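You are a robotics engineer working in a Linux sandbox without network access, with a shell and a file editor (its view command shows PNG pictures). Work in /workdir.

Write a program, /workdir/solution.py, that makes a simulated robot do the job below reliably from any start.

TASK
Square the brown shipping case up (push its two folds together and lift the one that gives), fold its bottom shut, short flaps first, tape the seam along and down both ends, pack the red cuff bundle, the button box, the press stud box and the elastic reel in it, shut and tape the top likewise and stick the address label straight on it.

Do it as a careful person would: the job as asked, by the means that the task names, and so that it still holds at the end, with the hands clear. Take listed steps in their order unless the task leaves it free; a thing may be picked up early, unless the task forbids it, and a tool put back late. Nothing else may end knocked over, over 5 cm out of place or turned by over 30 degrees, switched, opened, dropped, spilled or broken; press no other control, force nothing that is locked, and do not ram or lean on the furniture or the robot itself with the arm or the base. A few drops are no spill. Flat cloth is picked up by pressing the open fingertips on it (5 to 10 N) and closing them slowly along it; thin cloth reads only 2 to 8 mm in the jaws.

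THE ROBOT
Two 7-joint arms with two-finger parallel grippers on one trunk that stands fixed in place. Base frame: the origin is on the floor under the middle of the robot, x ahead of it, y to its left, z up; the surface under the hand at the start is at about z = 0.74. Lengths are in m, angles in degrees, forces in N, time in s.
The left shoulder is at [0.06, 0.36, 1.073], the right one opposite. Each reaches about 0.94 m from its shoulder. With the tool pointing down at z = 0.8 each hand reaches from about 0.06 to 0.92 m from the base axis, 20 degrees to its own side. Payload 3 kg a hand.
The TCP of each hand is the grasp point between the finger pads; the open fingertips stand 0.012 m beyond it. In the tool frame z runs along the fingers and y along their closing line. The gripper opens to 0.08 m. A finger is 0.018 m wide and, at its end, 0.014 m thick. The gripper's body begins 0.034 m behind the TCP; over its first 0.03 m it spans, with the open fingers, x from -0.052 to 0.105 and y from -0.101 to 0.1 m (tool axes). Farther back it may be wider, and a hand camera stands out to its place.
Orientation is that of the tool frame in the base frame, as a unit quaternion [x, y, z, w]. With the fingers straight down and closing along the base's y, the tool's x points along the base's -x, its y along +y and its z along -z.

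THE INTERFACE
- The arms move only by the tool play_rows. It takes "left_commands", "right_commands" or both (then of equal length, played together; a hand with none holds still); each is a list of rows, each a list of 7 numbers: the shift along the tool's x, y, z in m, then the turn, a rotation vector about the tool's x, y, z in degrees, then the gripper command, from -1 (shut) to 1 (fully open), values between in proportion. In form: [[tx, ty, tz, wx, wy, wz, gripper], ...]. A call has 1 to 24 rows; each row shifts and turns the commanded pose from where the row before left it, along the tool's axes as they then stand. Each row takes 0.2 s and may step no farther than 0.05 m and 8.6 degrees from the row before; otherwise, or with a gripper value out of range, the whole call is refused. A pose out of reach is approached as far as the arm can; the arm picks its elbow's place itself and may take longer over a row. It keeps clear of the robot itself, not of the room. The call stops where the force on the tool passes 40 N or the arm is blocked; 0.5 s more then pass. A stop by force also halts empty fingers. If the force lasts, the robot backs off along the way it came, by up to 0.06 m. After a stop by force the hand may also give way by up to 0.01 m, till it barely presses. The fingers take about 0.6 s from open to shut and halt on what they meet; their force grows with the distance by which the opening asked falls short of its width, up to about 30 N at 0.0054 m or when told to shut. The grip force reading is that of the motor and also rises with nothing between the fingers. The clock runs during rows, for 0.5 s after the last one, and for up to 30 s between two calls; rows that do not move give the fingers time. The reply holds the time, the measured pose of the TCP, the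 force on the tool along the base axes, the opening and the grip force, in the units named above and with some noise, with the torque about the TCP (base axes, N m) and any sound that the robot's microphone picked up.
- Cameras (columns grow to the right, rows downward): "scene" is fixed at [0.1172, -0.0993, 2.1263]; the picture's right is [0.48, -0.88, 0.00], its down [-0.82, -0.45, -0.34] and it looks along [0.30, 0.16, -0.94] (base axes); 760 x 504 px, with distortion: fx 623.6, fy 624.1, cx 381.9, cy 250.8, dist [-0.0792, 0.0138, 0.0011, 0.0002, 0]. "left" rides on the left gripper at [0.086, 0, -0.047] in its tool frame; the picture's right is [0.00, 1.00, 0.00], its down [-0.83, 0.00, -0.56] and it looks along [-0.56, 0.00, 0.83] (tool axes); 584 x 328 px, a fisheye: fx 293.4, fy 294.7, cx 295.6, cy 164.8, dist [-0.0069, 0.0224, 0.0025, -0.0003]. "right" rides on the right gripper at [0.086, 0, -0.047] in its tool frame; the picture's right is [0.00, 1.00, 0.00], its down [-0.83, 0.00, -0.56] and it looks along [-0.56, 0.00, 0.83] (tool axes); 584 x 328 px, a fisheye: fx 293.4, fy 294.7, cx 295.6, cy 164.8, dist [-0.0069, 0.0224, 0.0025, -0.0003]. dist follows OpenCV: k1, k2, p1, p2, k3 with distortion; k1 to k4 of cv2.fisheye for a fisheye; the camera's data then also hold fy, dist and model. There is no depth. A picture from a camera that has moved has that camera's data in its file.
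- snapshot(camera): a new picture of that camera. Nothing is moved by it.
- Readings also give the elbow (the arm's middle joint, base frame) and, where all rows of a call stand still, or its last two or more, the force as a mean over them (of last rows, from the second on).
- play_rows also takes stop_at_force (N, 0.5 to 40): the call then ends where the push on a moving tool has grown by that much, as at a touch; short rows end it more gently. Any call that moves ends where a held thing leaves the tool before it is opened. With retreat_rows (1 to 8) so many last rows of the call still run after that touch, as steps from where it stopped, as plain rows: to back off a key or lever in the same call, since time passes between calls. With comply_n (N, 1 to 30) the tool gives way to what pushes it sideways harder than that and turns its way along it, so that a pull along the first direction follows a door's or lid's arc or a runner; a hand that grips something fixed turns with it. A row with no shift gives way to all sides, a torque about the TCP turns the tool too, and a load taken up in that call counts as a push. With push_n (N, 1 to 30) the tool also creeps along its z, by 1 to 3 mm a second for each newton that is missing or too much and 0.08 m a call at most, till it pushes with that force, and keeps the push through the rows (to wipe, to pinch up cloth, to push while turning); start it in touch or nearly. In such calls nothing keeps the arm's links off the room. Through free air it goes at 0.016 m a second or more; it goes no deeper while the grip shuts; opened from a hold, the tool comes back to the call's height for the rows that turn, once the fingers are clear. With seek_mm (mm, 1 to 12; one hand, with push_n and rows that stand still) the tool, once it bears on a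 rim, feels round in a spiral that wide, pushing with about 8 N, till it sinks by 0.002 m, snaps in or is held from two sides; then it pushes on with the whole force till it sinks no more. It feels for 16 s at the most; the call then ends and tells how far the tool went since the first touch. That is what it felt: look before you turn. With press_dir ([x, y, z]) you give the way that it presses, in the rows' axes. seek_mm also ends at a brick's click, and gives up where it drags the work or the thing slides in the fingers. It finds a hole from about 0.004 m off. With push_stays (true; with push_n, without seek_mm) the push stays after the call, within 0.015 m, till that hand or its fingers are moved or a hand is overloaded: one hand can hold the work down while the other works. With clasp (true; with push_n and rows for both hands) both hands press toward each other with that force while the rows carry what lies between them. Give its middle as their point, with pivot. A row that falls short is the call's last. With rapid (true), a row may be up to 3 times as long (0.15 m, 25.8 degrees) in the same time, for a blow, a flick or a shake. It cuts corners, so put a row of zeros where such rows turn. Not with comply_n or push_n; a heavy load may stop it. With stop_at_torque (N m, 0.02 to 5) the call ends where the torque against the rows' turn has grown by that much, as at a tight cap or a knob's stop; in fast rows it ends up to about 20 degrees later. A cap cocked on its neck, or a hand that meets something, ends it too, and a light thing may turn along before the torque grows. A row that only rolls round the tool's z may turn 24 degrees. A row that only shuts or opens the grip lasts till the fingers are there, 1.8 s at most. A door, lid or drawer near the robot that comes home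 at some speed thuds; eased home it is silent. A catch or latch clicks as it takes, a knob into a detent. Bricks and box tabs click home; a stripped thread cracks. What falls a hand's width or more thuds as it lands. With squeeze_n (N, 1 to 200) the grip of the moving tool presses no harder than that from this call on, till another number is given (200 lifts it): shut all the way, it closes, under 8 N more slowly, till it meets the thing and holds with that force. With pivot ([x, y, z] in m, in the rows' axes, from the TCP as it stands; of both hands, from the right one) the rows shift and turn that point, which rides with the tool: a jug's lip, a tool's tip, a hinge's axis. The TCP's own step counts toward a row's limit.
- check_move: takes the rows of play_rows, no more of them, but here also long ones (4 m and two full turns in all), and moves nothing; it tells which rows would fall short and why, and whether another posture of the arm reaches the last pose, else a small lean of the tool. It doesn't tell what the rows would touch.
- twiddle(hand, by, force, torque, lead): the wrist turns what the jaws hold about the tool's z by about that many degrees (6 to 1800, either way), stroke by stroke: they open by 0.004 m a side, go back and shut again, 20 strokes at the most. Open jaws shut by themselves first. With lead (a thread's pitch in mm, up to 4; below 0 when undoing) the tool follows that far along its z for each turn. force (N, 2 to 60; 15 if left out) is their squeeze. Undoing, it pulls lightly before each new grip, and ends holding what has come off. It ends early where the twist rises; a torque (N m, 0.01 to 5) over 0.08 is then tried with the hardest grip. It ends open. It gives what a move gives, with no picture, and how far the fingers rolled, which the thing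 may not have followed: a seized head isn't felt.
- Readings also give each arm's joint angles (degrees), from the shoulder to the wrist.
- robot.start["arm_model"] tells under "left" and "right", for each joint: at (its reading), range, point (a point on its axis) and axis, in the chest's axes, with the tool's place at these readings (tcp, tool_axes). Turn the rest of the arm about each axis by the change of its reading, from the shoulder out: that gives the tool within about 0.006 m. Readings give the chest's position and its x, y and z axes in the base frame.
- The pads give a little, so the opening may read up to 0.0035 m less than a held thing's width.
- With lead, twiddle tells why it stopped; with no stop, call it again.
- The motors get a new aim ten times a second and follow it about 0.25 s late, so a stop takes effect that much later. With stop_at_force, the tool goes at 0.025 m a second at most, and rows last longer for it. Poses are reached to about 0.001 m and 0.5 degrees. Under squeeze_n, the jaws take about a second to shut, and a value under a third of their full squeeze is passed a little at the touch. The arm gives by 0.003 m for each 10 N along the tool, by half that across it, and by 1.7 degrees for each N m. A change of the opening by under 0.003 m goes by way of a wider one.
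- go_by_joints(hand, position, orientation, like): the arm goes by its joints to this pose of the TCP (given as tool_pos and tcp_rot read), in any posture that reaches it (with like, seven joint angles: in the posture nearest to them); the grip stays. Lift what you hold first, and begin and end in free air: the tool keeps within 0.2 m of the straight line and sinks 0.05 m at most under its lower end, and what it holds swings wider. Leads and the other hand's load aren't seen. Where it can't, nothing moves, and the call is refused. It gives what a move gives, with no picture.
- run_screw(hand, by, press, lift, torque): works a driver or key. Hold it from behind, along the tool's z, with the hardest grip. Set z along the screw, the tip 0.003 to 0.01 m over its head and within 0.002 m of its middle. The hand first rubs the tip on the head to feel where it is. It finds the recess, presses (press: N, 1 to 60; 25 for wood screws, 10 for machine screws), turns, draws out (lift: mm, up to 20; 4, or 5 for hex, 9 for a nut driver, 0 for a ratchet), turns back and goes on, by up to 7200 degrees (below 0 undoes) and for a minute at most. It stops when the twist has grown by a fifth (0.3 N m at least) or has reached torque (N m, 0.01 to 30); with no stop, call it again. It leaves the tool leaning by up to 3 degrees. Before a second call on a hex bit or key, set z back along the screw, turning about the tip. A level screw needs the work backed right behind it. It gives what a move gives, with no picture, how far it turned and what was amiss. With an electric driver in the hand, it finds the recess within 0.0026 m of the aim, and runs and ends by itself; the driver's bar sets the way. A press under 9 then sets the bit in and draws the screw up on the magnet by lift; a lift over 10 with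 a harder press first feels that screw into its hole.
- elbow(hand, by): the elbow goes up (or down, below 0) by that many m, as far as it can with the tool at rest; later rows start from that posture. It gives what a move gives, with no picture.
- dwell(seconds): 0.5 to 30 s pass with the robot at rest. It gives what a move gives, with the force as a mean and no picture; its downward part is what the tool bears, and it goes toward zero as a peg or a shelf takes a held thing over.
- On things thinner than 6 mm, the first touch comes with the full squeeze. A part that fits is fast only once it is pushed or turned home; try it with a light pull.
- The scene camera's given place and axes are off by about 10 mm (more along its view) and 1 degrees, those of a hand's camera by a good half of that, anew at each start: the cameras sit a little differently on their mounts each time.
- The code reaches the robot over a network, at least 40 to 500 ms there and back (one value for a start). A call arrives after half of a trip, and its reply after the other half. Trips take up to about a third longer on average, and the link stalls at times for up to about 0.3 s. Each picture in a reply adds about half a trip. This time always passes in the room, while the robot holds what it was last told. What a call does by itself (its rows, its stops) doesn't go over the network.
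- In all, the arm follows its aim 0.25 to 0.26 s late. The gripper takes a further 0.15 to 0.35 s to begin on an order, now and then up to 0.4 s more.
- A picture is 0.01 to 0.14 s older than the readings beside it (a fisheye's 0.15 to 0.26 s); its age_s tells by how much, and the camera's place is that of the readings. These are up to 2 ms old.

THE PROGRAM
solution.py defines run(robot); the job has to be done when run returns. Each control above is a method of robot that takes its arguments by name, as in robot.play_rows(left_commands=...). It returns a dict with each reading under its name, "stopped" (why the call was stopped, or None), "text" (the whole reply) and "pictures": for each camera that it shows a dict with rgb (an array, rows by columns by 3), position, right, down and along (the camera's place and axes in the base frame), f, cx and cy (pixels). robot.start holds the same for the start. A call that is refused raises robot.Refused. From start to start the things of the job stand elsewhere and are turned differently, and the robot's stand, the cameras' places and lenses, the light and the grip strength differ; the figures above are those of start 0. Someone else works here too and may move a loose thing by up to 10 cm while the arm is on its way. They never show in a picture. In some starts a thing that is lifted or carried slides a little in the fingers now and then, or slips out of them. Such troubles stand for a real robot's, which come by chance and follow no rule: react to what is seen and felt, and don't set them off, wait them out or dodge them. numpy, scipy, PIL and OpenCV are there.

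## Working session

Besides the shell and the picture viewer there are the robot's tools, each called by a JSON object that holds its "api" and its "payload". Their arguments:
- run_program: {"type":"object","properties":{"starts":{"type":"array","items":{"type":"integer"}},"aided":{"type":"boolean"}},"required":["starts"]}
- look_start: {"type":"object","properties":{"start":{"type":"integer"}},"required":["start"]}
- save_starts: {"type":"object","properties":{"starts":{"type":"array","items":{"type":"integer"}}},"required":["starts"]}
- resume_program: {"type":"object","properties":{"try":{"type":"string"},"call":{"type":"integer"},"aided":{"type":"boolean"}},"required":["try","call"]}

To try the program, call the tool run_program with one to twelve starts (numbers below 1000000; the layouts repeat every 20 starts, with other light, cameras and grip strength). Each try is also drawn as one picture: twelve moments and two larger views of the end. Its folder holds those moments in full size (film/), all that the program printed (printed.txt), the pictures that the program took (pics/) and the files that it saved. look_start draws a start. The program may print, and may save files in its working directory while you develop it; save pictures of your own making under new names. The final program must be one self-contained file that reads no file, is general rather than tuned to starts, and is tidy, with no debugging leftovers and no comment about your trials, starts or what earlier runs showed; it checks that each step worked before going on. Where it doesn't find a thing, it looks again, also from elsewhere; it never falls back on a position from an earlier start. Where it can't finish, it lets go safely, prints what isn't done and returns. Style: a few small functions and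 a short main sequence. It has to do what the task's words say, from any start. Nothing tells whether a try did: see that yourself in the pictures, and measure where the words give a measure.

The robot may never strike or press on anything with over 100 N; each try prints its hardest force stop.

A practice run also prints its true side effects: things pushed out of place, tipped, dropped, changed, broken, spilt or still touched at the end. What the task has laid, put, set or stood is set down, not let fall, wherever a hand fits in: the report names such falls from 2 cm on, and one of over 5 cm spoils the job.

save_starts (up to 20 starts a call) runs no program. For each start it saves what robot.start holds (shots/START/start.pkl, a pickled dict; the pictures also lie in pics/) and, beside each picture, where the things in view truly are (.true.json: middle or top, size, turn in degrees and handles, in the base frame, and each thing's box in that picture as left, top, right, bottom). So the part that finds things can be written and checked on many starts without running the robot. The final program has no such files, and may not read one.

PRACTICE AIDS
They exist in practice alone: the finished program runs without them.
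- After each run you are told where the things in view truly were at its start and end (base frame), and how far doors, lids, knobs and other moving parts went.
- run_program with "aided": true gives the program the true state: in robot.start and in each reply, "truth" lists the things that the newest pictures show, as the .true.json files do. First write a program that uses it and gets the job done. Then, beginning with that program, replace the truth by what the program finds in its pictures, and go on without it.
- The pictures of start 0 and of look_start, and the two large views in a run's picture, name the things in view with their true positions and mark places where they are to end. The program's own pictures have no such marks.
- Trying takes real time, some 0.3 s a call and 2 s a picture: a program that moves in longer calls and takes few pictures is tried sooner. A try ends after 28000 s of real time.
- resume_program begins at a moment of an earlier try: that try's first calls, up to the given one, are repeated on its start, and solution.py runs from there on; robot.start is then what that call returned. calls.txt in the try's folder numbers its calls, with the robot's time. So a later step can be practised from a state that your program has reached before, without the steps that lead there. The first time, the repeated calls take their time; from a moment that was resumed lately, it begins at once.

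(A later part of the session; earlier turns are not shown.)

{"api": "run_program", "payload": {"starts": [172,173,174,175,176,177,178,179,184,185,187,190]}}

```text
start 172: the program ran to its end; ended at 1322 s after 616 calls; force stops 0; side effects: none; picture: runs/060_start172/film.png
truly, at the start (base frame, m): brown shipping case middle [0.557, 0.01, 0.742], turned -53.0 degrees; red cuff bundle middle [0.651, 0.502, 0.762], turned -79.0 degrees; brown shipping case inside top [0.522, -0.017, 0.818], turned -53.0 degrees; button box middle [0.524, 0.482, 0.762], turned 5.0 degrees; press stud box middle [0.538, 0.398, 0.764], turned 13.0 degrees; elastic reel middle [0.671, 0.418, 0.766], turned -81.0 degrees; address label middle [0.826, -0.198, 0.815], turned -55.0 degrees; brown shipping case back wall middle [0.648, -0.11, 0.751], turned to 178.0 degrees (shut 90.0, open 0.0); brown shipping case back bottom flap middle [0.577, -0.163, 0.751], turned to 0.0 degrees (shut 90.0, open 0.0); brown shipping case back top flap middle [0.719, -0.056, 0.751], turned to 0.0 degrees (shut 90.0, open 0.0); label feeder middle [0.848, -0.183, 0.777], turned -55.0 degrees; red tape gun middle [0.641, -0.371, 0.769], turned -8.0 degrees; grey trims tray middle [0.6, 0.451, 0.748], turned -81.0 degrees; brown shipping case front bottom flap middle [0.487, -0.044, 0.742], turned to 0.0 degrees (shut 90.0, open 0.0); brown shipping case front top flap middle [0.628, 0.064, 0.742], turned to 0.0 degrees (shut 90.0, open 0.0); brown shipping case left wall middle [0.536, 0.038, 0.748], turned to 2.0 degrees (shut 90.0, open 0.0)
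truly, at the end (base frame, m): brown shipping case middle [0.583, 0.17, 0.792], turned 15.0 degrees; address label middle [0.6, 0.13, 0.845], turned -75.0 degrees; grey trims tray middle [0.6, 0.451, 0.748], turned -81.0 degrees
truly, parts that move: brown shipping case back wall turns from 90 (shut) to 0 (open) degrees: 178 at the start, 45 to 178 on the way, 90.2 at the end; brown shipping case back bottom flap turns from 90 (shut) to 0 (open) degrees: 0 at the start, -103.6 to 90.3 on the way, 90 at the end; brown shipping case back top flap turns from 90 (shut) to 0 (open) degrees: 0 at the start, -114.5 to 90.3 on the way, 89.9 at the end; brown shipping case front bottom flap turns from 90 (shut) to 0 (open) degrees: 0 at the start, -103.9 to 90.3 on the way, 90 at the end; brown shipping case front top flap turns from 90 (shut) to 0 (open) degrees: 0 at the start, -115.8 to 90.3 on the way, 90.2 at the end; brown shipping case left wall turns from 90 (shut) to 0 (open) degrees: 2 at the start, 2 to 135 on the way, 89.8 at the end; brown shipping case left top flap turns from 90 (shut) to 0 (open) degrees: 0 at the start, -111.4 to 136.4 on the way, 89.9 at the end; brown shipping case left bottom flap turns from 90 (shut) to 0 (open) degrees: 0 at the start, 0 to 140.4 on the way, 89.7 at the end
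Trying to tape the bottom: stopped in row 9 (right hand): the held thing left the tool; the commanded pose is now the measured one
The case is packed, taped and labelled.

start 173: the program ran to its end; ended at 1495 s after 644 calls; force stops 3, the hardest at 47 N; side effects: none; picture: runs/060_start173/film.png
truly, at the start (base frame, m): brown shipping case middle [0.603, -0.003, 0.742], turned -72.0 degrees; red cuff bundle middle [0.703, 0.307, 0.762], turned -95.0 degrees; brown shipping case inside top [0.56, -0.017, 0.818], turned -72.0 degrees; button box middle [0.576, 0.323, 0.762], turned -11.0 degrees; press stud box middle [0.565, 0.238, 0.764], turned -3.0 degrees; elastic reel middle [0.699, 0.22, 0.766], turned -97.0 degrees; address label middle [0.916, -0.2, 0.815], turned -56.0 degrees; brown shipping case back wall middle [0.648, -0.146, 0.751], turned to 178.0 degrees (shut 90.0, open 0.0); brown shipping case back bottom flap middle [0.564, -0.173, 0.751], turned to 0.0 degrees (shut 90.0, open 0.0); brown shipping case front bottom flap middle [0.518, -0.03, 0.742], turned to 0.0 degrees (shut 90.0, open 0.0); brown shipping case back top flap middle [0.733, -0.119, 0.751], turned to 0.0 degrees (shut 90.0, open 0.0); brown shipping case left wall middle [0.592, 0.03, 0.748], turned to 2.0 degrees (shut 90.0, open 0.0); brown shipping case left bottom flap middle [0.511, 0.004, 0.748], turned to 0.0 degrees (shut 90.0, open 0.0); brown shipping case front top flap middle [0.688, 0.024, 0.742], turned to 0.0 degrees (shut 90.0, open 0.0); grey trims tray middle [0.64, 0.272, 0.748], turned -97.0 degrees; brown shipping case left top flap middle [0.673, 0.056, 0.748], turned to 0.0 degrees (shut 90.0, open 0.0)
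truly, at the end (base frame, m): brown shipping case middle [0.599, -0.041, 0.792], turned -4.0 degrees; address label middle [0.606, -0.082, 0.846], turned -95.0 degrees
truly, parts that move: brown shipping case back wall turns from 90 (shut) to 0 (open) degrees: 178 at the start, 45 to 178 on the way, 90.4 at the end; brown shipping case back bottom flap turns from 90 (shut) to 0 (open) degrees: 0 at the start, -103.4 to 90.3 on the way, 89.9 at the end; brown shipping case front bottom flap turns from 90 (shut) to 0 (open) degrees: 0 at the start, -105 to 90.3 on the way, 89.9 at the end; brown shipping case back top flap turns from 90 (shut) to 0 (open) degrees: 0 at the start, -116 to 90.3 on the way, 89.8 at the end; brown shipping case left wall turns from 90 (shut) to 0 (open) degrees: 2 at the start, 2 to 135 on the way, 89.6 at the end; brown shipping case left bottom flap turns from 90 (shut) to 0 (open) degrees: 0 at the start, 0 to 140.1 on the way, 89.7 at the end; brown shipping case front top flap turns from 90 (shut) to 0 (open) degrees: 0 at the start, -114.6 to 90.3 on the way, 90.1 at the end; brown shipping case left top flap turns from 90 (shut) to 0 (open) degrees: 0 at the start, -111.3 to 136.4 on the way, 89.8 at the end
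Trying to pack the button box: stopped in row 8 (left hand): the held thing left the tool; the commanded pose is now the measured one
Trying to stick the address label on: stopped in row 7 (left hand): the force on the tool passed its limit at 40 N (the readings are from after the stop); the commanded pose is now the measured one
Trying to stick the address label on: stopped in row 7 (right hand): the force on the tool passed its limit at 40 N (the readings are from after the stop) (hand on the other arm); the commanded pose is now the measured one
Trying to stick the address label on: stopped in row 3 (right hand): the force on the tool passed its limit at 47 N (the readings are from after the stop) (hand on the other arm); the commanded pose is now the measured one
Trying to stick the address label on: a pose was out of reach
Trying to stick the address label on: a pose was out of reach
Trying to stick the address label on: a pose was out of reach
Not done: stick the address label on

start 174: the program ran to its end; ended at 1443 s after 623 calls; force stops 0; side effects: none; picture: runs/060_start174/film.png
truly, at the start (base frame, m): brown shipping case middle [0.492, 0.071, 0.742], turned -50.0 degrees; red cuff bundle middle [0.447, 0.366, 0.762], turned 80.0 degrees; brown shipping case inside top [0.458, 0.043, 0.818], turned -50.0 degrees; button box middle [0.573, 0.339, 0.762], turned 164.0 degrees; press stud box middle [0.59, 0.423, 0.764], turned 172.0 degrees; elastic reel middle [0.458, 0.452, 0.766], turned 78.0 degrees; address label middle [0.784, -0.246, 0.815], turned -119.0 degrees; brown shipping case back bottom flap middle [0.521, -0.101, 0.751], turned to 0.0 degrees (shut 90.0, open 0.0); brown shipping case back wall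 middle [0.589, -0.043, 0.751], turned to 178.0 degrees (shut 90.0, open 0.0); brown shipping case front bottom flap middle [0.424, 0.014, 0.742], turned to 0.0 degrees (shut 90.0, open 0.0); brown shipping case left bottom flap middle [0.405, 0.044, 0.748], turned to 0.0 degrees (shut 90.0, open 0.0); brown shipping case left wall middle [0.47, 0.098, 0.748], turned to 2.0 degrees (shut 90.0, open 0.0); brown shipping case back top flap middle [0.657, 0.014, 0.751], turned to 0.0 degrees (shut 90.0, open 0.0); brown shipping case front top flap middle [0.56, 0.129, 0.742], turned to 0.0 degrees (shut 90.0, open 0.0); brown shipping case left top flap middle [0.535, 0.153, 0.748], turned to 0.0 degrees (shut 90.0, open 0.0); grey trims tray middle [0.513, 0.395, 0.748], turned 78.0 degrees
truly, at the end (base frame, m): brown shipping case middle [0.569, 0.116, 0.792], turned 15.0 degrees; address label middle [0.577, 0.077, 0.845], turned -75.0 degrees; red tape gun middle [0.529, -0.349, 0.769], turned -11.0 degrees; grey trims tray middle [0.513, 0.395, 0.748], turned 78.0 degrees
truly, parts that move: brown shipping case back bottom flap turns from 90 (shut) to 0 (open) degrees: 0 at the start, -102.4 to 90.3 on the way, 90 at the end; brown shipping case back wall turns from 90 (shut) to 0 (open) degrees: 178 at the start, 45 to 178 on the way, 90.1 at the end; brown shipping case front bottom flap turns from 90 (shut) to 0 (open) degrees: 0 at the start, -106.1 to 90.3 on the way, 90 at the end; brown shipping case left bottom flap turns from 90 (shut) to 0 (open) degrees: 0 at the start, 0 to 139.9 on the way, 89.7 at the end; brown shipping case left wall turns from 90 (shut) to 0 (open) degrees: 2 at the start, 2 to 135 on the way, 89.9 at the end; brown shipping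 case back top flap turns from 90 (shut) to 0 (open) degrees: 0 at the start, -115.6 to 90.3 on the way, 89.8 at the end; brown shipping case front top flap turns from 90 (shut) to 0 (open) degrees: 0 at the start, -115.5 to 90.3 on the way, 90.2 at the end; brown shipping case left top flap turns from 90 (shut) to 0 (open) degrees: 0 at the start, -111.3 to 136.4 on the way, 89.9 at the end
Trying to pack the button box: stopped in row 8 (left hand): the held thing left the tool; the commanded pose is now the measured one
Trying to pack the press stud box: stopped in row 8 (left hand): the held thing left the tool; the commanded pose is now the measured one
The case is packed, taped and labelled.

start 175: the program ran to its end; ended at 1199 s after 541 calls; force stops 0; side effects: none; picture: runs/060_start175/film.png
truly, at the start (base frame, m): brown shipping case middle [0.522, 0.045, 0.742], turned -101.0 degrees; red cuff bundle middle [0.519, 0.424, 0.762], turned 75.0 degrees; brown shipping case inside top [0.478, 0.054, 0.818], turned -101.0 degrees; button box middle [0.642, 0.388, 0.762], turned 159.0 degrees; press stud box middle [0.666, 0.469, 0.764], turned 167.0 degrees; elastic reel middle [0.537, 0.509, 0.766], turned 73.0 degrees; address label middle [0.853, -0.194, 0.815], turned -78.0 degrees; brown shipping case back wall middle [0.494, -0.102, 0.751], turned to 178.0 degrees (shut 90.0, open 0.0); brown shipping case back bottom flap middle [0.407, -0.085, 0.751], turned to 0.0 degrees (shut 90.0, open 0.0); brown shipping case back top flap middle [0.581, -0.119, 0.751], turned to 0.0 degrees (shut 90.0, open 0.0); brown shipping case front bottom flap middle [0.435, 0.062, 0.742], turned to 0.0 degrees (shut 90.0, open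 0.0); brown shipping case left wall middle [0.529, 0.08, 0.748], turned to 2.0 degrees (shut 90.0, open 0.0); brown shipping case left bottom flap middle [0.445, 0.096, 0.748], turned to 0.0 degrees (shut 90.0, open 0.0); brown shipping case front top flap middle [0.609, 0.029, 0.742], turned to 0.0 degrees (shut 90.0, open 0.0); brown shipping case left top flap middle [0.612, 0.064, 0.748], turned to 0.0 degrees (shut 90.0, open 0.0); grey trims tray middle [0.587, 0.448, 0.748], turned 73.0 degrees
truly, at the end (base frame, m): brown shipping case middle [0.576, 0.129, 0.792], turned 15.0 degrees; address label middle [0.592, 0.091, 0.845], turned -75.0 degrees; grey trims tray middle [0.587, 0.448, 0.748], turned 73.0 degrees; red tape gun middle [0.606, -0.372, 0.769], turned 28.0 degrees
truly, parts that move: brown shipping case back wall turns from 90 (shut) to 0 (open) degrees: 178 at the start, 45 to 178 on the way, 90.1 at the end; brown shipping case back bottom flap turns from 90 (shut) to 0 (open) degrees: 0 at the start, -103.1 to 90.3 on the way, 90 at the end; brown shipping case back top flap turns from 90 (shut) to 0 (open) degrees: 0 at the start, -116.2 to 90.3 on the way, 89.9 at the end; brown shipping case front bottom flap turns from 90 (shut) to 0 (open) degrees: 0 at the start, -104.4 to 90.3 on the way, 90 at the end; brown shipping case left wall turns from 90 (shut) to 0 (open) degrees: 2 at the start, 2 to 135 on the way, 89.9 at the end; brown shipping case left bottom flap turns from 90 (shut) to 0 (open) degrees: 0 at the start, 0 to 141.1 on the way, 89.7 at the end; brown shipping case front top flap turns from 90 (shut) to 0 (open) degrees: 0 at the start, -115.6 to 90.3 on the way, 90.1 at the end; brown shipping case left top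 flap turns from 90 (shut) to 0 (open) degrees: 0 at the start, -110.8 to 136.4 on the way, 89.8 at the end
The case is packed, taped and labelled.

start 176: the program ran to its end; ended at 1207 s after 576 calls; force stops 0; side effects: none; picture: runs/060_start176/film.png
truly, at the start (base frame, m): brown shipping case middle [0.516, 0.172, 0.742], turned -93.0 degrees; red cuff bundle middle [0.603, 0.479, 0.762], turned -92.0 degrees; brown shipping case inside top [0.472, 0.175, 0.818], turned -93.0 degrees; button box middle [0.476, 0.487, 0.762], turned -8.0 degrees; press stud box middle [0.47, 0.402, 0.764], turned 0.0 degrees; elastic reel middle [0.605, 0.393, 0.766], turned -94.0 degrees; address label middle [0.833, -0.207, 0.815], turned -98.0 degrees; brown shipping case back top flap middle [0.596, 0.017, 0.751], turned to 0.0 degrees (shut 90.0, open 0.0); grey trims tray middle [0.543, 0.441, 0.748], turned -94.0 degrees; brown shipping case back wall middle [0.507, 0.023, 0.751], turned to 178.0 degrees (shut 90.0, open 0.0); shipping case leaflet middle [0.872, 0.125, 0.873], turned -103.0 degrees; brown shipping case front top flap middle [0.605, 0.167, 0.742], turned to 0.0 degrees (shut 90.0, open 0.0); brown shipping case left top flap middle [0.603, 0.202, 0.748], turned to 0.0 degrees (shut 90.0, open 0.0); brown shipping case left bottom flap middle [0.434, 0.213, 0.748], turned to 0.0 degrees (shut 90.0, open 0.0); brown shipping case back bottom flap middle [0.418, 0.028, 0.751], turned to 0.0 degrees (shut 90.0, open 0.0); brown shipping case left wall middle [0.518, 0.207, 0.748], turned to 2.0 degrees (shut 90.0, open 0.0)
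truly, at the end (base frame, m): brown shipping case middle [0.617, 0.048, 0.792], turned -165.0 degrees; address label middle [0.594, 0.156, 0.845], turned -76.0 degrees; grey trims tray middle [0.543, 0.441, 0.748], turned -94.0 degrees; red tape gun middle [0.554, -0.317, 0.769], turned -3.0 degrees
truly, parts that move: brown shipping case back top flap turns from 90 (shut) to 0 (open) degrees: 0 at the start, -119.6 to 90.3 on the way, 90.1 at the end; brown shipping case back wall turns from 90 (shut) to 0 (open) degrees: 178 at the start, 45 to 178 on the way, 90.1 at the end; brown shipping case front top flap turns from 90 (shut) to 0 (open) degrees: 0 at the start, -112.7 to 90.3 on the way, 90.1 at the end; brown shipping case left top flap turns from 90 (shut) to 0 (open) degrees: 0 at the start, -112.9 to 136.4 on the way, 89.8 at the end; brown shipping case left bottom flap turns from 90 (shut) to 0 (open) degrees: 0 at the start, 0 to 141.3 on the way, 89.7 at the end; brown shipping case back bottom flap turns from 90 (shut) to 0 (open) degrees: 0 at the start, -102.5 to 90.3 on the way, 90 at the end; brown shipping case left wall turns from 90 (shut) to 0 (open) degrees: 2 at the start, 2 to 135 on the way, 89.9 at the end; brown shipping case front bottom flap turns from 90 (shut) to 0 (open) degrees: 0 at the start, -104.9 to 90.3 on the way, 90 at the end
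Trying to open the case and stand it up: the fold did not give
The case is packed, taped and labelled.

start 177: the program ran to its end; ended at 1442 s after 687 calls; force stops 0; side effects: none; picture: runs/060_start177/film.png
truly, at the start (base frame, m): brown shipping case middle [0.414, 0.015, 0.742], turned -87.0 degrees; red cuff bundle middle [0.425, 0.416, 0.762], turned -11.0 degrees; brown shipping case inside top [0.37, 0.013, 0.818], turned -87.0 degrees; button box middle [0.396, 0.291, 0.762], turned 73.0 degrees; press stud box middle [0.479, 0.272, 0.764], turned 81.0 degrees; elastic reel middle [0.51, 0.403, 0.766], turned -13.0 degrees; address label middle [0.746, -0.107, 0.815], turned -119.0 degrees; brown shipping case left wall middle [0.413, 0.05, 0.748], turned to 2.0 degrees (shut 90.0, open 0.0); brown shipping case back wall middle [0.421, -0.135, 0.751], turned to 178.0 degrees (shut 90.0, open 0.0); brown shipping case left bottom flap middle [0.328, 0.046, 0.748], turned to 0.0 degrees (shut 90.0, open 0.0); brown shipping case front bottom flap middle [0.326, 0.01, 0.742], turned to 0.0 degrees (shut 90.0, open 0.0); brown shipping case back bottom flap middle [0.333, -0.139, 0.751], turned to 0.0 degrees (shut 90.0, open 0.0); brown shipping case left top flap middle [0.498, 0.054, 0.748], turned to 0.0 degrees (shut 90.0, open 0.0); grey trims tray middle [0.453, 0.35, 0.748], turned -13.0 degrees; brown shipping case front top flap middle [0.503, 0.019, 0.742], turned to 0.0 degrees (shut 90.0, open 0.0); brown shipping case back top flap middle [0.51, -0.131, 0.751], turned to 0.0 degrees (shut 90.0, open 0.0)
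truly, at the end (base frame, m): brown shipping case middle [0.555, 0.02, 0.792], turned -165.0 degrees; address label middle [0.529, 0.13, 0.845], turned -75.0 degrees; red tape gun middle [0.462, -0.359, 0.769], turned -5.0 degrees; grey trims tray middle [0.453, 0.35, 0.748], turned -13.0 degrees
truly, parts that move: brown shipping case left wall turns from 90 (shut) to 0 (open) degrees: 2 at the start, 2 to 135 on the way, 89.9 at the end; brown shipping case back wall turns from 90 (shut) to 0 (open) degrees: 178 at the start, 45 to 178 on the way, 90.1 at the end; brown shipping case left bottom flap turns from 90 (shut) to 0 (open) degrees: 0 at the start, 0 to 140.9 on the way, 89.7 at the end; brown shipping case front bottom flap turns from 90 (shut) to 0 (open) degrees: 0 at the start, -103.7 to 90.3 on the way, 90 at the end; brown shipping case back bottom flap turns from 90 (shut) to 0 (open) degrees: 0 at the start, -103.9 to 90.3 on the way, 90 at the end; brown shipping case left top flap turns from 90 (shut) to 0 (open) degrees: 0 at the start, -110.5 to 136.4 on the way, 89.9 at the end; brown shipping case front top flap turns from 90 (shut) to 0 (open) degrees: 0 at the start, -112.4 to 90.3 on the way, 90.1 at the end; brown shipping case back top flap turns from 90 (shut) to 0 (open) degrees: 0 at the start, -119.4 to 90.3 on the way, 90.2 at the end
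Trying to open the case and stand it up: the fold did not give
Trying to open the case and stand it up: the fold did not give
Trying to pack the button box: stopped in row 8 (left hand): the held thing left the tool; the commanded pose is now the measured one
The case is packed, taped and labelled.

start 178: the program ran to its end; ended at 1262 s after 583 calls; force stops 0; side effects: none; picture: runs/060_start178/film.png
truly, at the start (base frame, m): brown shipping case middle [0.509, -0.11, 0.742], turned -73.0 degrees; red cuff bundle middle [0.613, 0.259, 0.762], turned -4.0 degrees; brown shipping case inside top [0.467, -0.123, 0.818], turned -73.0 degrees; button box middle [0.599, 0.132, 0.762], turned 80.0 degrees; press stud box middle [0.684, 0.122, 0.764], turned 88.0 degrees; elastic reel middle [0.7, 0.256, 0.766], turned -6.0 degrees; address label middle [0.798, -0.282, 0.815], turned -110.0 degrees; brown shipping case back top flap middle [0.638, -0.227, 0.751], turned to 0.0 degrees (shut 90.0, open 0.0); brown shipping case back wall middle [0.553, -0.253, 0.751], turned to 178.0 degrees (shut 90.0, open 0.0); brown shipping case front top flap middle [0.594, -0.084, 0.742], turned to 0.0 degrees (shut 90.0, open 0.0); brown shipping case back bottom flap middle [0.468, -0.279, 0.751], turned to 0.0 degrees (shut 90.0, open 0.0); brown shipping case left top flap middle [0.58, -0.052, 0.748], turned to 0.0 degrees (shut 90.0, open 0.0); brown shipping case left wall middle [0.499, -0.076, 0.748], turned to 2.0 degrees (shut 90.0, open 0.0); brown shipping case front bottom flap middle [0.424, -0.136, 0.742], turned to 0.0 degrees (shut 90.0, open 0.0); grey trims tray middle [0.649, 0.197, 0.748], turned -6.0 degrees; brown shipping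 case left bottom flap middle [0.418, -0.101, 0.748], turned to 0.0 degrees (shut 90.0, open 0.0)
truly, at the end (base frame, m): brown shipping case middle [0.57, -0.163, 0.792], turned -165.0 degrees; address label middle [0.544, -0.054, 0.845], turned -75.0 degrees; red tape gun middle [0.569, -0.568, 0.769], turned 1.0 degrees
truly, parts that move: brown shipping case back top flap turns from 90 (shut) to 0 (open) degrees: 0 at the start, -118.9 to 90.3 on the way, 90.1 at the end; brown shipping case back wall turns from 90 (shut) to 0 (open) degrees: 178 at the start, 45 to 178 on the way, 90.2 at the end; brown shipping case front top flap turns from 90 (shut) to 0 (open) degrees: 0 at the start, -114.5 to 90.3 on the way, 90.1 at the end; brown shipping case back bottom flap turns from 90 (shut) to 0 (open) degrees: 0 at the start, -102.8 to 90.3 on the way, 90 at the end; brown shipping case left top flap turns from 90 (shut) to 0 (open) degrees: 0 at the start, -111 to 136.4 on the way, 89.8 at the end; brown shipping case left wall turns from 90 (shut) to 0 (open) degrees: 2 at the start, 2 to 135 on the way, 89.8 at the end; brown shipping case front bottom flap turns from 90 (shut) to 0 (open) degrees: 0 at the start, -105 to 90.3 on the way, 90 at the end; brown shipping case left bottom flap turns from 90 (shut) to 0 (open) degrees: 0 at the start, 0 to 143.2 on the way, 89.7 at the end
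The case is packed, taped and labelled.

start 179: the program ran to its end; ended at 1239 s after 563 calls; force stops 0; side effects: none; picture: runs/060_start179/film.png
truly, at the start (base frame, m): brown shipping case middle [0.697, -0.041, 0.742], turned -88.0 degrees; red cuff bundle middle [0.638, 0.291, 0.762], turned 79.0 degrees; brown shipping case inside top [0.653, -0.042, 0.818], turned -88.0 degrees; button box middle [0.762, 0.263, 0.762], turned 163.0 degrees; press stud box middle [0.781, 0.345, 0.764], turned 171.0 degrees; elastic reel middle [0.65, 0.377, 0.766], turned 77.0 degrees; address label middle [0.931, -0.273, 0.815], turned -83.0 degrees; brown shipping case back bottom flap middle [0.615, -0.194, 0.751], turned to 0.0 degrees (shut 90.0, open 0.0); brown shipping case back wall middle [0.703, -0.19, 0.751], turned to 178.0 degrees (shut 90.0, open 0.0); brown shipping case back top flap middle [0.792, -0.187, 0.751], turned to 0.0 degrees (shut 90.0, open 0.0); brown shipping case front bottom flap middle [0.608, -0.044, 0.742], turned to 0.0 degrees (shut 90.0, open 0.0); brown shipping case left bottom flap middle [0.611, -0.009, 0.748], turned to 0.0 degrees (shut 90.0, open 0.0); brown shipping case left wall middle [0.696, -0.005, 0.748], turned to 2.0 degrees (shut 90.0, open 0.0); brown shipping case front top flap middle [0.786, -0.037, 0.742], turned to 0.0 degrees (shut 90.0, open 0.0); grey trims tray middle [0.703, 0.319, 0.748], turned 77.0 degrees; red tape gun middle [0.705, -0.485, 0.769], turned 8.0 degrees
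truly, at the end (base frame, m): brown shipping case middle [0.629, -0.023, 0.792], turned -165.0 degrees; address label middle [0.603, 0.087, 0.845], turned -75.0 degrees
truly, parts that move: brown shipping case back bottom flap turns from 90 (shut) to 0 (open) degrees: 0 at the start, -102.7 to 90.3 on the way, 90 at the end; brown shipping case back wall turns from 90 (shut) to 0 (open) degrees: 178 at the start, 52 to 178 on the way, 90.1 at the end; brown shipping case back top flap turns from 90 (shut) to 0 (open) degrees: 0 at the start, -115.3 to 90.3 on the way, 90.1 at the end; brown shipping case front bottom flap turns from 90 (shut) to 0 (open) degrees: 0 at the start, -105.4 to 90.3 on the way, 90 at the end; brown shipping case left bottom flap turns from 90 (shut) to 0 (open) degrees: 0 at the start, 0 to 140.9 on the way, 89.7 at the end; brown shipping case left wall turns from 90 (shut) to 0 (open) degrees: 2 at the start, 2 to 128 on the way, 89.9 at the end; brown shipping case front top flap turns from 90 (shut) to 0 (open) degrees: 0 at the start, -115.3 to 90.3 on the way, 90.1 at the end; brown shipping case left top flap turns from 90 (shut) to 0 (open) degrees: 0 at the start, -110.9 to 136.3 on the way, 89.8 at the end
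The case is packed, taped and labelled.

start 184: the program ran to its end; ended at 1203 s after 546 calls; force stops 0; side effects: none; picture: runs/060_start184/film.png
truly, at the start (base frame, m): brown shipping case middle [0.559, -0.027, 0.742], turned -106.0 degrees; red cuff bundle middle [0.593, 0.218, 0.762], turned 156.0 degrees; brown shipping case inside top [0.516, -0.014, 0.818], turned -106.0 degrees; button box middle [0.65, 0.333, 0.762], turned -120.0 degrees; press stud box middle [0.574, 0.37, 0.764], turned -112.0 degrees; elastic reel middle [0.513, 0.25, 0.766], turned 154.0 degrees; address label middle [0.716, -0.269, 0.815], turned -69.0 degrees; brown shipping case back wall middle [0.517, -0.171, 0.751], turned to 178.0 degrees (shut 90.0, open 0.0); brown shipping case back bottom flap middle [0.431, -0.146, 0.751], turned to 0.0 degrees (shut 90.0, open 0.0); brown shipping case left wall middle [0.568, 0.007, 0.748], turned to 2.0 degrees (shut 90.0, open 0.0); brown shipping case front bottom flap middle [0.473, -0.002, 0.742], turned to 0.0 degrees (shut 90.0, open 0.0); brown shipping case left bottom flap middle [0.487, 0.031, 0.748], turned to 0.0 degrees (shut 90.0, open 0.0); brown shipping case back top flap middle [0.602, -0.196, 0.751], turned to 0.0 degrees (shut 90.0, open 0.0); brown shipping case front top flap middle [0.644, -0.052, 0.742], turned to 0.0 degrees (shut 90.0, open 0.0); brown shipping case left top flap middle [0.65, -0.017, 0.748], turned to 0.0 degrees (shut 90.0, open 0.0); grey trims tray middle [0.581, 0.289, 0.748], turned 154.0 degrees
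truly, at the end (base frame, m): brown shipping case middle [0.568, -0.141, 0.793], turned -165.0 degrees; address label middle [0.543, -0.029, 0.845], turned -76.0 degrees; red tape gun middle [0.512, -0.458, 0.769], turned -1.0 degrees
truly, parts that move: brown shipping case back wall turns from 90 (shut) to 0 (open) degrees: 178 at the start, 45 to 178 on the way, 90.3 at the end; brown shipping case back bottom flap turns from 90 (shut) to 0 (open) degrees: 0 at the start, -102.3 to 90.3 on the way, 89.9 at the end; brown shipping case left wall turns from 90 (shut) to 0 (open) degrees: 2 at the start, 2 to 135 on the way, 89.7 at the end; brown shipping case front bottom flap turns from 90 (shut) to 0 (open) degrees: 0 at the start, -106.4 to 90.3 on the way, 89.9 at the end; brown shipping case left bottom flap turns from 90 (shut) to 0 (open) degrees: 0 at the start, 0 to 140.7 on the way, 89.7 at the end; brown shipping case back top flap turns from 90 (shut) to 0 (open) degrees: 0 at the start, -114.2 to 90.3 on the way, 90 at the end; brown shipping case front top flap turns from 90 (shut) to 0 (open) degrees: 0 at the start, -116.8 to 90.3 on the way, 90.1 at the end; brown shipping case left top flap turns from 90 (shut) to 0 (open) degrees: 0 at the start, -110.9 to 136.4 on the way, 89.8 at the end
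The case is packed, taped and labelled.

start 185: the program ran to its end; ended at 1258 s after 575 calls; force stops 0; side effects: none; picture: runs/060_start185/film.png
truly, at the start (base frame, m): brown shipping case middle [0.459, -0.061, 0.742], turned -95.0 degrees; red cuff bundle middle [0.417, 0.316, 0.762], turned -4.0 degrees; brown shipping case inside top [0.414, -0.057, 0.818], turned -95.0 degrees; button box middle [0.403, 0.189, 0.762], turned 80.0 degrees; press stud box middle [0.488, 0.18, 0.764], turned 88.0 degrees; elastic reel middle [0.503, 0.314, 0.766], turned -6.0 degrees; address label middle [0.744, -0.197, 0.815], turned -90.0 degrees; grey trims tray middle [0.452, 0.254, 0.748], turned -6.0 degrees; brown shipping case back top flap middle [0.535, -0.218, 0.751], turned to 0.0 degrees (shut 90.0, open 0.0); brown shipping case back wall middle [0.447, -0.21, 0.751], turned to 178.0 degrees (shut 90.0, open 0.0); brown shipping case front top flap middle [0.547, -0.068, 0.742], turned to 0.0 degrees (shut 90.0, open 0.0); brown shipping case left top flap middle [0.546, -0.033, 0.748], turned to 0.0 degrees (shut 90.0, open 0.0); brown shipping case left wall middle [0.461, -0.026, 0.748], turned to 2.0 degrees (shut 90.0, open 0.0); brown shipping case back bottom flap middle [0.358, -0.203, 0.751], turned to 0.0 degrees (shut 90.0, open 0.0); brown shipping case front bottom flap middle [0.37, -0.054, 0.742], turned to 0.0 degrees (shut 90.0, open 0.0); brown shipping case left bottom flap middle [0.377, -0.019, 0.748], turned to 0.0 degrees (shut 90.0, open 0.0)
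truly, at the end (base frame, m): brown shipping case middle [0.563, -0.128, 0.792], turned -165.0 degrees; address label middle [0.548, -0.018, 0.845], turned -75.0 degrees; red tape gun middle [0.533, -0.405, 0.769], turned -6.0 degrees
truly, parts that move: brown shipping case back top flap turns from 90 (shut) to 0 (open) degrees: 0 at the start, -115.8 to 90.3 on the way, 90.1 at the end; brown shipping case back wall turns from 90 (shut) to 0 (open) degrees: 178 at the start, 45 to 178 on the way, 90.1 at the end; brown shipping case front top flap turns from 90 (shut) to 0 (open) degrees: 0 at the start, -114.2 to 90.3 on the way, 90.1 at the end; brown shipping case left top flap turns from 90 (shut) to 0 (open) degrees: 0 at the start, -108.8 to 136.4 on the way, 89.8 at the end; brown shipping case left wall turns from 90 (shut) to 0 (open) degrees: 2 at the start, 2 to 135 on the way, 89.9 at the end; brown shipping case back bottom flap turns from 90 (shut) to 0 (open) degrees: 0 at the start, -103.2 to 90.3 on the way, 90 at the end; brown shipping case front bottom flap turns from 90 (shut) to 0 (open) degrees: 0 at the start, -105.1 to 90.3 on the way, 90 at the end; brown shipping case left bottom flap turns from 90 (shut) to 0 (open) degrees: 0 at the start, 0 to 141.2 on the way, 89.7 at the end
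The case is packed, taped and labelled.

start 187: the program ran to its end; ended at 1304 s after 588 calls; force stops 0; side effects: none; picture: runs/060_start187/film.png
truly, at the start (base frame, m): brown shipping case middle [0.504, -0.179, 0.742], turned -78.0 degrees; red cuff bundle middle [0.62, 0.134, 0.762], turned -101.0 degrees; brown shipping case inside top [0.461, -0.189, 0.818], turned -78.0 degrees; button box middle [0.495, 0.162, 0.762], turned -17.0 degrees; press stud box middle [0.476, 0.08, 0.764], turned -9.0 degrees; elastic reel middle [0.607, 0.048, 0.766], turned -103.0 degrees; address label middle [0.788, -0.35, 0.815], turned -97.0 degrees; brown shipping case back bottom flap middle [0.45, -0.345, 0.751], turned to 0.0 degrees (shut 90.0, open 0.0); brown shipping case back wall middle [0.537, -0.326, 0.751], turned to 178.0 degrees (shut 90.0, open 0.0); grey trims tray middle [0.554, 0.106, 0.748], turned -103.0 degrees; brown shipping case back top flap middle [0.623, -0.307, 0.751], turned to 0.0 degrees (shut 90.0, open 0.0); brown shipping case front bottom flap middle [0.418, -0.199, 0.742], turned to 0.0 degrees (shut 90.0, open 0.0); brown shipping case left bottom flap middle [0.414, -0.163, 0.748], turned to 0.0 degrees (shut 90.0, open 0.0); brown shipping case left wall middle [0.497, -0.145, 0.748], turned to 2.0 degrees (shut 90.0, open 0.0); brown shipping case front top flap middle [0.591, -0.16, 0.742], turned to 0.0 degrees (shut 90.0, open 0.0); brown shipping case left top flap middle [0.58, -0.127, 0.748], turned to 0.0 degrees (shut 90.0, open 0.0)
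truly, at the end (base frame, m): brown shipping case middle [0.651, -0.236, 0.792], turned -142.0 degrees; address label middle [0.585, -0.145, 0.845], turned -53.0 degrees; red tape gun middle [0.607, -0.557, 0.769], turned 11.0 degrees; brown shipping case right top flap middle [0.546, -0.221, 0.839], turned to 89.8 degrees (shut 90.0, open 0.0); brown shipping case right wall middle [0.516, -0.244, 0.792], turned to 89.9 degrees (shut 90.0, open 0.0)
truly, parts that move: brown shipping case back bottom flap turns from 90 (shut) to 0 (open) degrees: 0 at the start, -103.6 to 90.3 on the way, 90 at the end; brown shipping case back wall turns from 90 (shut) to 0 (open) degrees: 178 at the start, 45 to 178 on the way, 90.1 at the end; brown shipping case back top flap turns from 90 (shut) to 0 (open) degrees: 0 at the start, -115.2 to 90.3 on the way, 90.1 at the end; brown shipping case front bottom flap turns from 90 (shut) to 0 (open) degrees: 0 at the start, -104.8 to 90.3 on the way, 90 at the end; brown shipping case left bottom flap turns from 90 (shut) to 0 (open) degrees: 0 at the start, 0 to 139.7 on the way, 89.7 at the end; brown shipping case left wall turns from 90 (shut) to 0 (open) degrees: 2 at the start, 2 to 135 on the way, 89.9 at the end; brown shipping case front top flap turns from 90 (shut) to 0 (open) degrees: 0 at the start, -118 to 90.3 on the way, 90.1 at the end; brown shipping case left top flap turns from 90 (shut) to 0 (open) degrees: 0 at the start, -110.5 to 136.5 on the way, 89.8 at the end
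The case is packed, taped and labelled.

start 190: the program ran to its end; ended at 1227 s after 565 calls; force stops 0; side effects: none; picture: runs/060_start190/film.png
truly, at the start (base frame, m): brown shipping case middle [0.432, -0.054, 0.742], turned -67.0 degrees; red cuff bundle middle [0.519, 0.288, 0.762], turned -114.0 degrees; brown shipping case inside top [0.391, -0.071, 0.818], turned -67.0 degrees; button box middle [0.404, 0.344, 0.762], turned -30.0 degrees; press stud box middle [0.367, 0.267, 0.764], turned -22.0 degrees; elastic reel middle [0.488, 0.208, 0.766], turned -116.0 degrees; address label middle [0.702, -0.321, 0.815], turned -95.0 degrees; brown shipping case back top flap middle [0.572, -0.157, 0.751], turned to 0.0 degrees (shut 90.0, open 0.0); grey trims tray middle [0.449, 0.276, 0.748], turned -116.0 degrees; label feeder middle [0.727, -0.323, 0.777], turned -95.0 degrees; brown shipping case back wall middle [0.49, -0.192, 0.751], turned to 178.0 degrees (shut 90.0, open 0.0); shipping case leaflet middle [0.819, 0.039, 0.873], turned -100.0 degrees; brown shipping case front top flap middle [0.513, -0.019, 0.742], turned to 0.0 degrees (shut 90.0, open 0.0); brown shipping case left top flap middle [0.496, 0.012, 0.748], turned to 0.0 degrees (shut 90.0, open 0.0); brown shipping case back bottom flap middle [0.409, -0.226, 0.751], turned to 0.0 degrees (shut 90.0, open 0.0); brown shipping case left wall middle [0.418, -0.021, 0.748], turned to 2.0 degrees (shut 90.0, open 0.0)
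truly, at the end (base frame, m): brown shipping case middle [0.556, -0.091, 0.792], turned -165.0 degrees; address label middle [0.532, 0.02, 0.845], turned -75.0 degrees; red tape gun middle [0.484, -0.511, 0.769], turned 3.0 degrees
truly, parts that move: brown shipping case back top flap turns from 90 (shut) to 0 (open) degrees: 0 at the start, -113.4 to 90.3 on the way, 90.2 at the end; brown shipping case back wall turns from 90 (shut) to 0 (open) degrees: 178 at the start, 45 to 178 on the way, 90.1 at the end; brown shipping case front top flap turns from 90 (shut) to 0 (open) degrees: 0 at the start, -118.2 to 90.3 on the way, 90.1 at the end; brown shipping case left top flap turns from 90 (shut) to 0 (open) degrees: 0 at the start, -111.2 to 136.4 on the way, 89.8 at the end; brown shipping case back bottom flap turns from 90 (shut) to 0 (open) degrees: 0 at the start, -103.1 to 90.3 on the way, 90 at the end; brown shipping case left wall turns from 90 (shut) to 0 (open) degrees: 2 at the start, 2 to 135 on the way, 89.9 at the end; brown shipping case front bottom flap turns from 90 (shut) to 0 (open) degrees: 0 at the start, -106.2 to 90.3 on the way, 90 at the end; brown shipping case left bottom flap turns from 90 (shut) to 0 (open) degrees: 0 at the start, 0 to 140.8 on the way, 89.7 at the end
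The case is packed, taped and labelled.
```

```bash
cd /workdir; cp solution.py final_060.py; tail -75 runs/060_start173/calls.txt | tr '\n' ';'; echo; ls runs/060_start173/pics | grep png | tail -22 | tr '\n' ' '; ls runs/060_start173/film
```

```text
570 1325.8 s play_rows;571 1329.1 s go_by_joints;572 1331.5 s play_rows;573 1332.7 s play_rows;574 1333.0 s snapshot;575 1335.0 s play_rows;576 1336.8 s play_rows;577 1339.6 s play_rows;578 1342.2 s play_rows;579 1345.4 s play_rows;580 1348.6 s play_rows;581 1349.8 s play_rows;582 1350.0 s snapshot;583 1351.9 s play_rows;584 1356.0 s go_by_joints;585 1357.8 s play_rows;586 1363.4 s play_rows;587 1367.2 s go_by_joints;588 1369.4 s play_rows;589 1371.2 s play_rows;590 1372.9 s play_rows;591 1375.5 s go_by_joints;592 1378.0 s go_by_joints;593 1379.2 s play_rows;594 1379.5 s snapshot;595 1379.9 s snapshot;596 1383.7 s go_by_joints;597 1385.2 s go_by_joints;598 1386.4 s play_rows;599 1386.7 s snapshot;600 1387.2 s snapshot;601 1390.9 s go_by_joints;602 1393.5 s go_by_joints;603 1396.2 s go_by_joints;604 1398.0 s play_rows;605 1403.6 s play_rows;606 1408.4 s go_by_joints;607 1410.8 s play_rows;608 1412.0 s play_rows;609 1415.0 s play_rows;610 1416.8 s play_rows;611 1418.2 s play_rows;612 1420.0 s play_rows;613 1422.2 s play_rows;614 1426.5 s go_by_joints;615 1430.3 s go_by_joints;616 1431.5 s play_rows;617 1431.8 s snapshot;618 1432.2 s snapshot;619 1435.3 s go_by_joints;620 1437.9 s go_by_joints;621 1441.9 s go_by_joints;622 1444.2 s play_rows;623 1446.1 s play_rows;624 1449.1 s go_by_joints;625 1451.7 s go_by_joints;626 1452.8 s play_rows;627 1453.2 s snapshot;628 1453.6 s snapshot;629 1456.7 s go_by_joints;630 1459.3 s go_by_joints;631 1463.3 s go_by_joints;632 1465.5 s play_rows;633 1468.2 s play_rows;634 1471.2 s go_by_joints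;635 1473.8 s go_by_joints;636 1475.8 s play_rows;637 1476.0 s snapshot;638 1476.5 s snapshot;639 1479.9 s go_by_joints;640 1482.4 s go_by_joints;641 1486.5 s go_by_joints;642 1488.7 s play_rows;643 1490.6 s play_rows;644 1494.6 s go_by_joints;
524_right.png 529_right.png 532_right.png 600_right.png 605_left.png 606_right.png 610_left.png 611_right.png 622_left.png 623_right.png 633_right.png 641_right.png 653_left.png 654_right.png 658_left.png 659_right.png 677_left.png 678_right.png 687_left.png 688_right.png 698_left.png 699_right.png 00_0s.png
01_51s.png
02_99s.png
03_145s.png
04_231s.png
05_339s.png
06_538s.png
07_739s.png
08_912s.png
09_1073s.png
10_1326s.png
11_1495s.png
```

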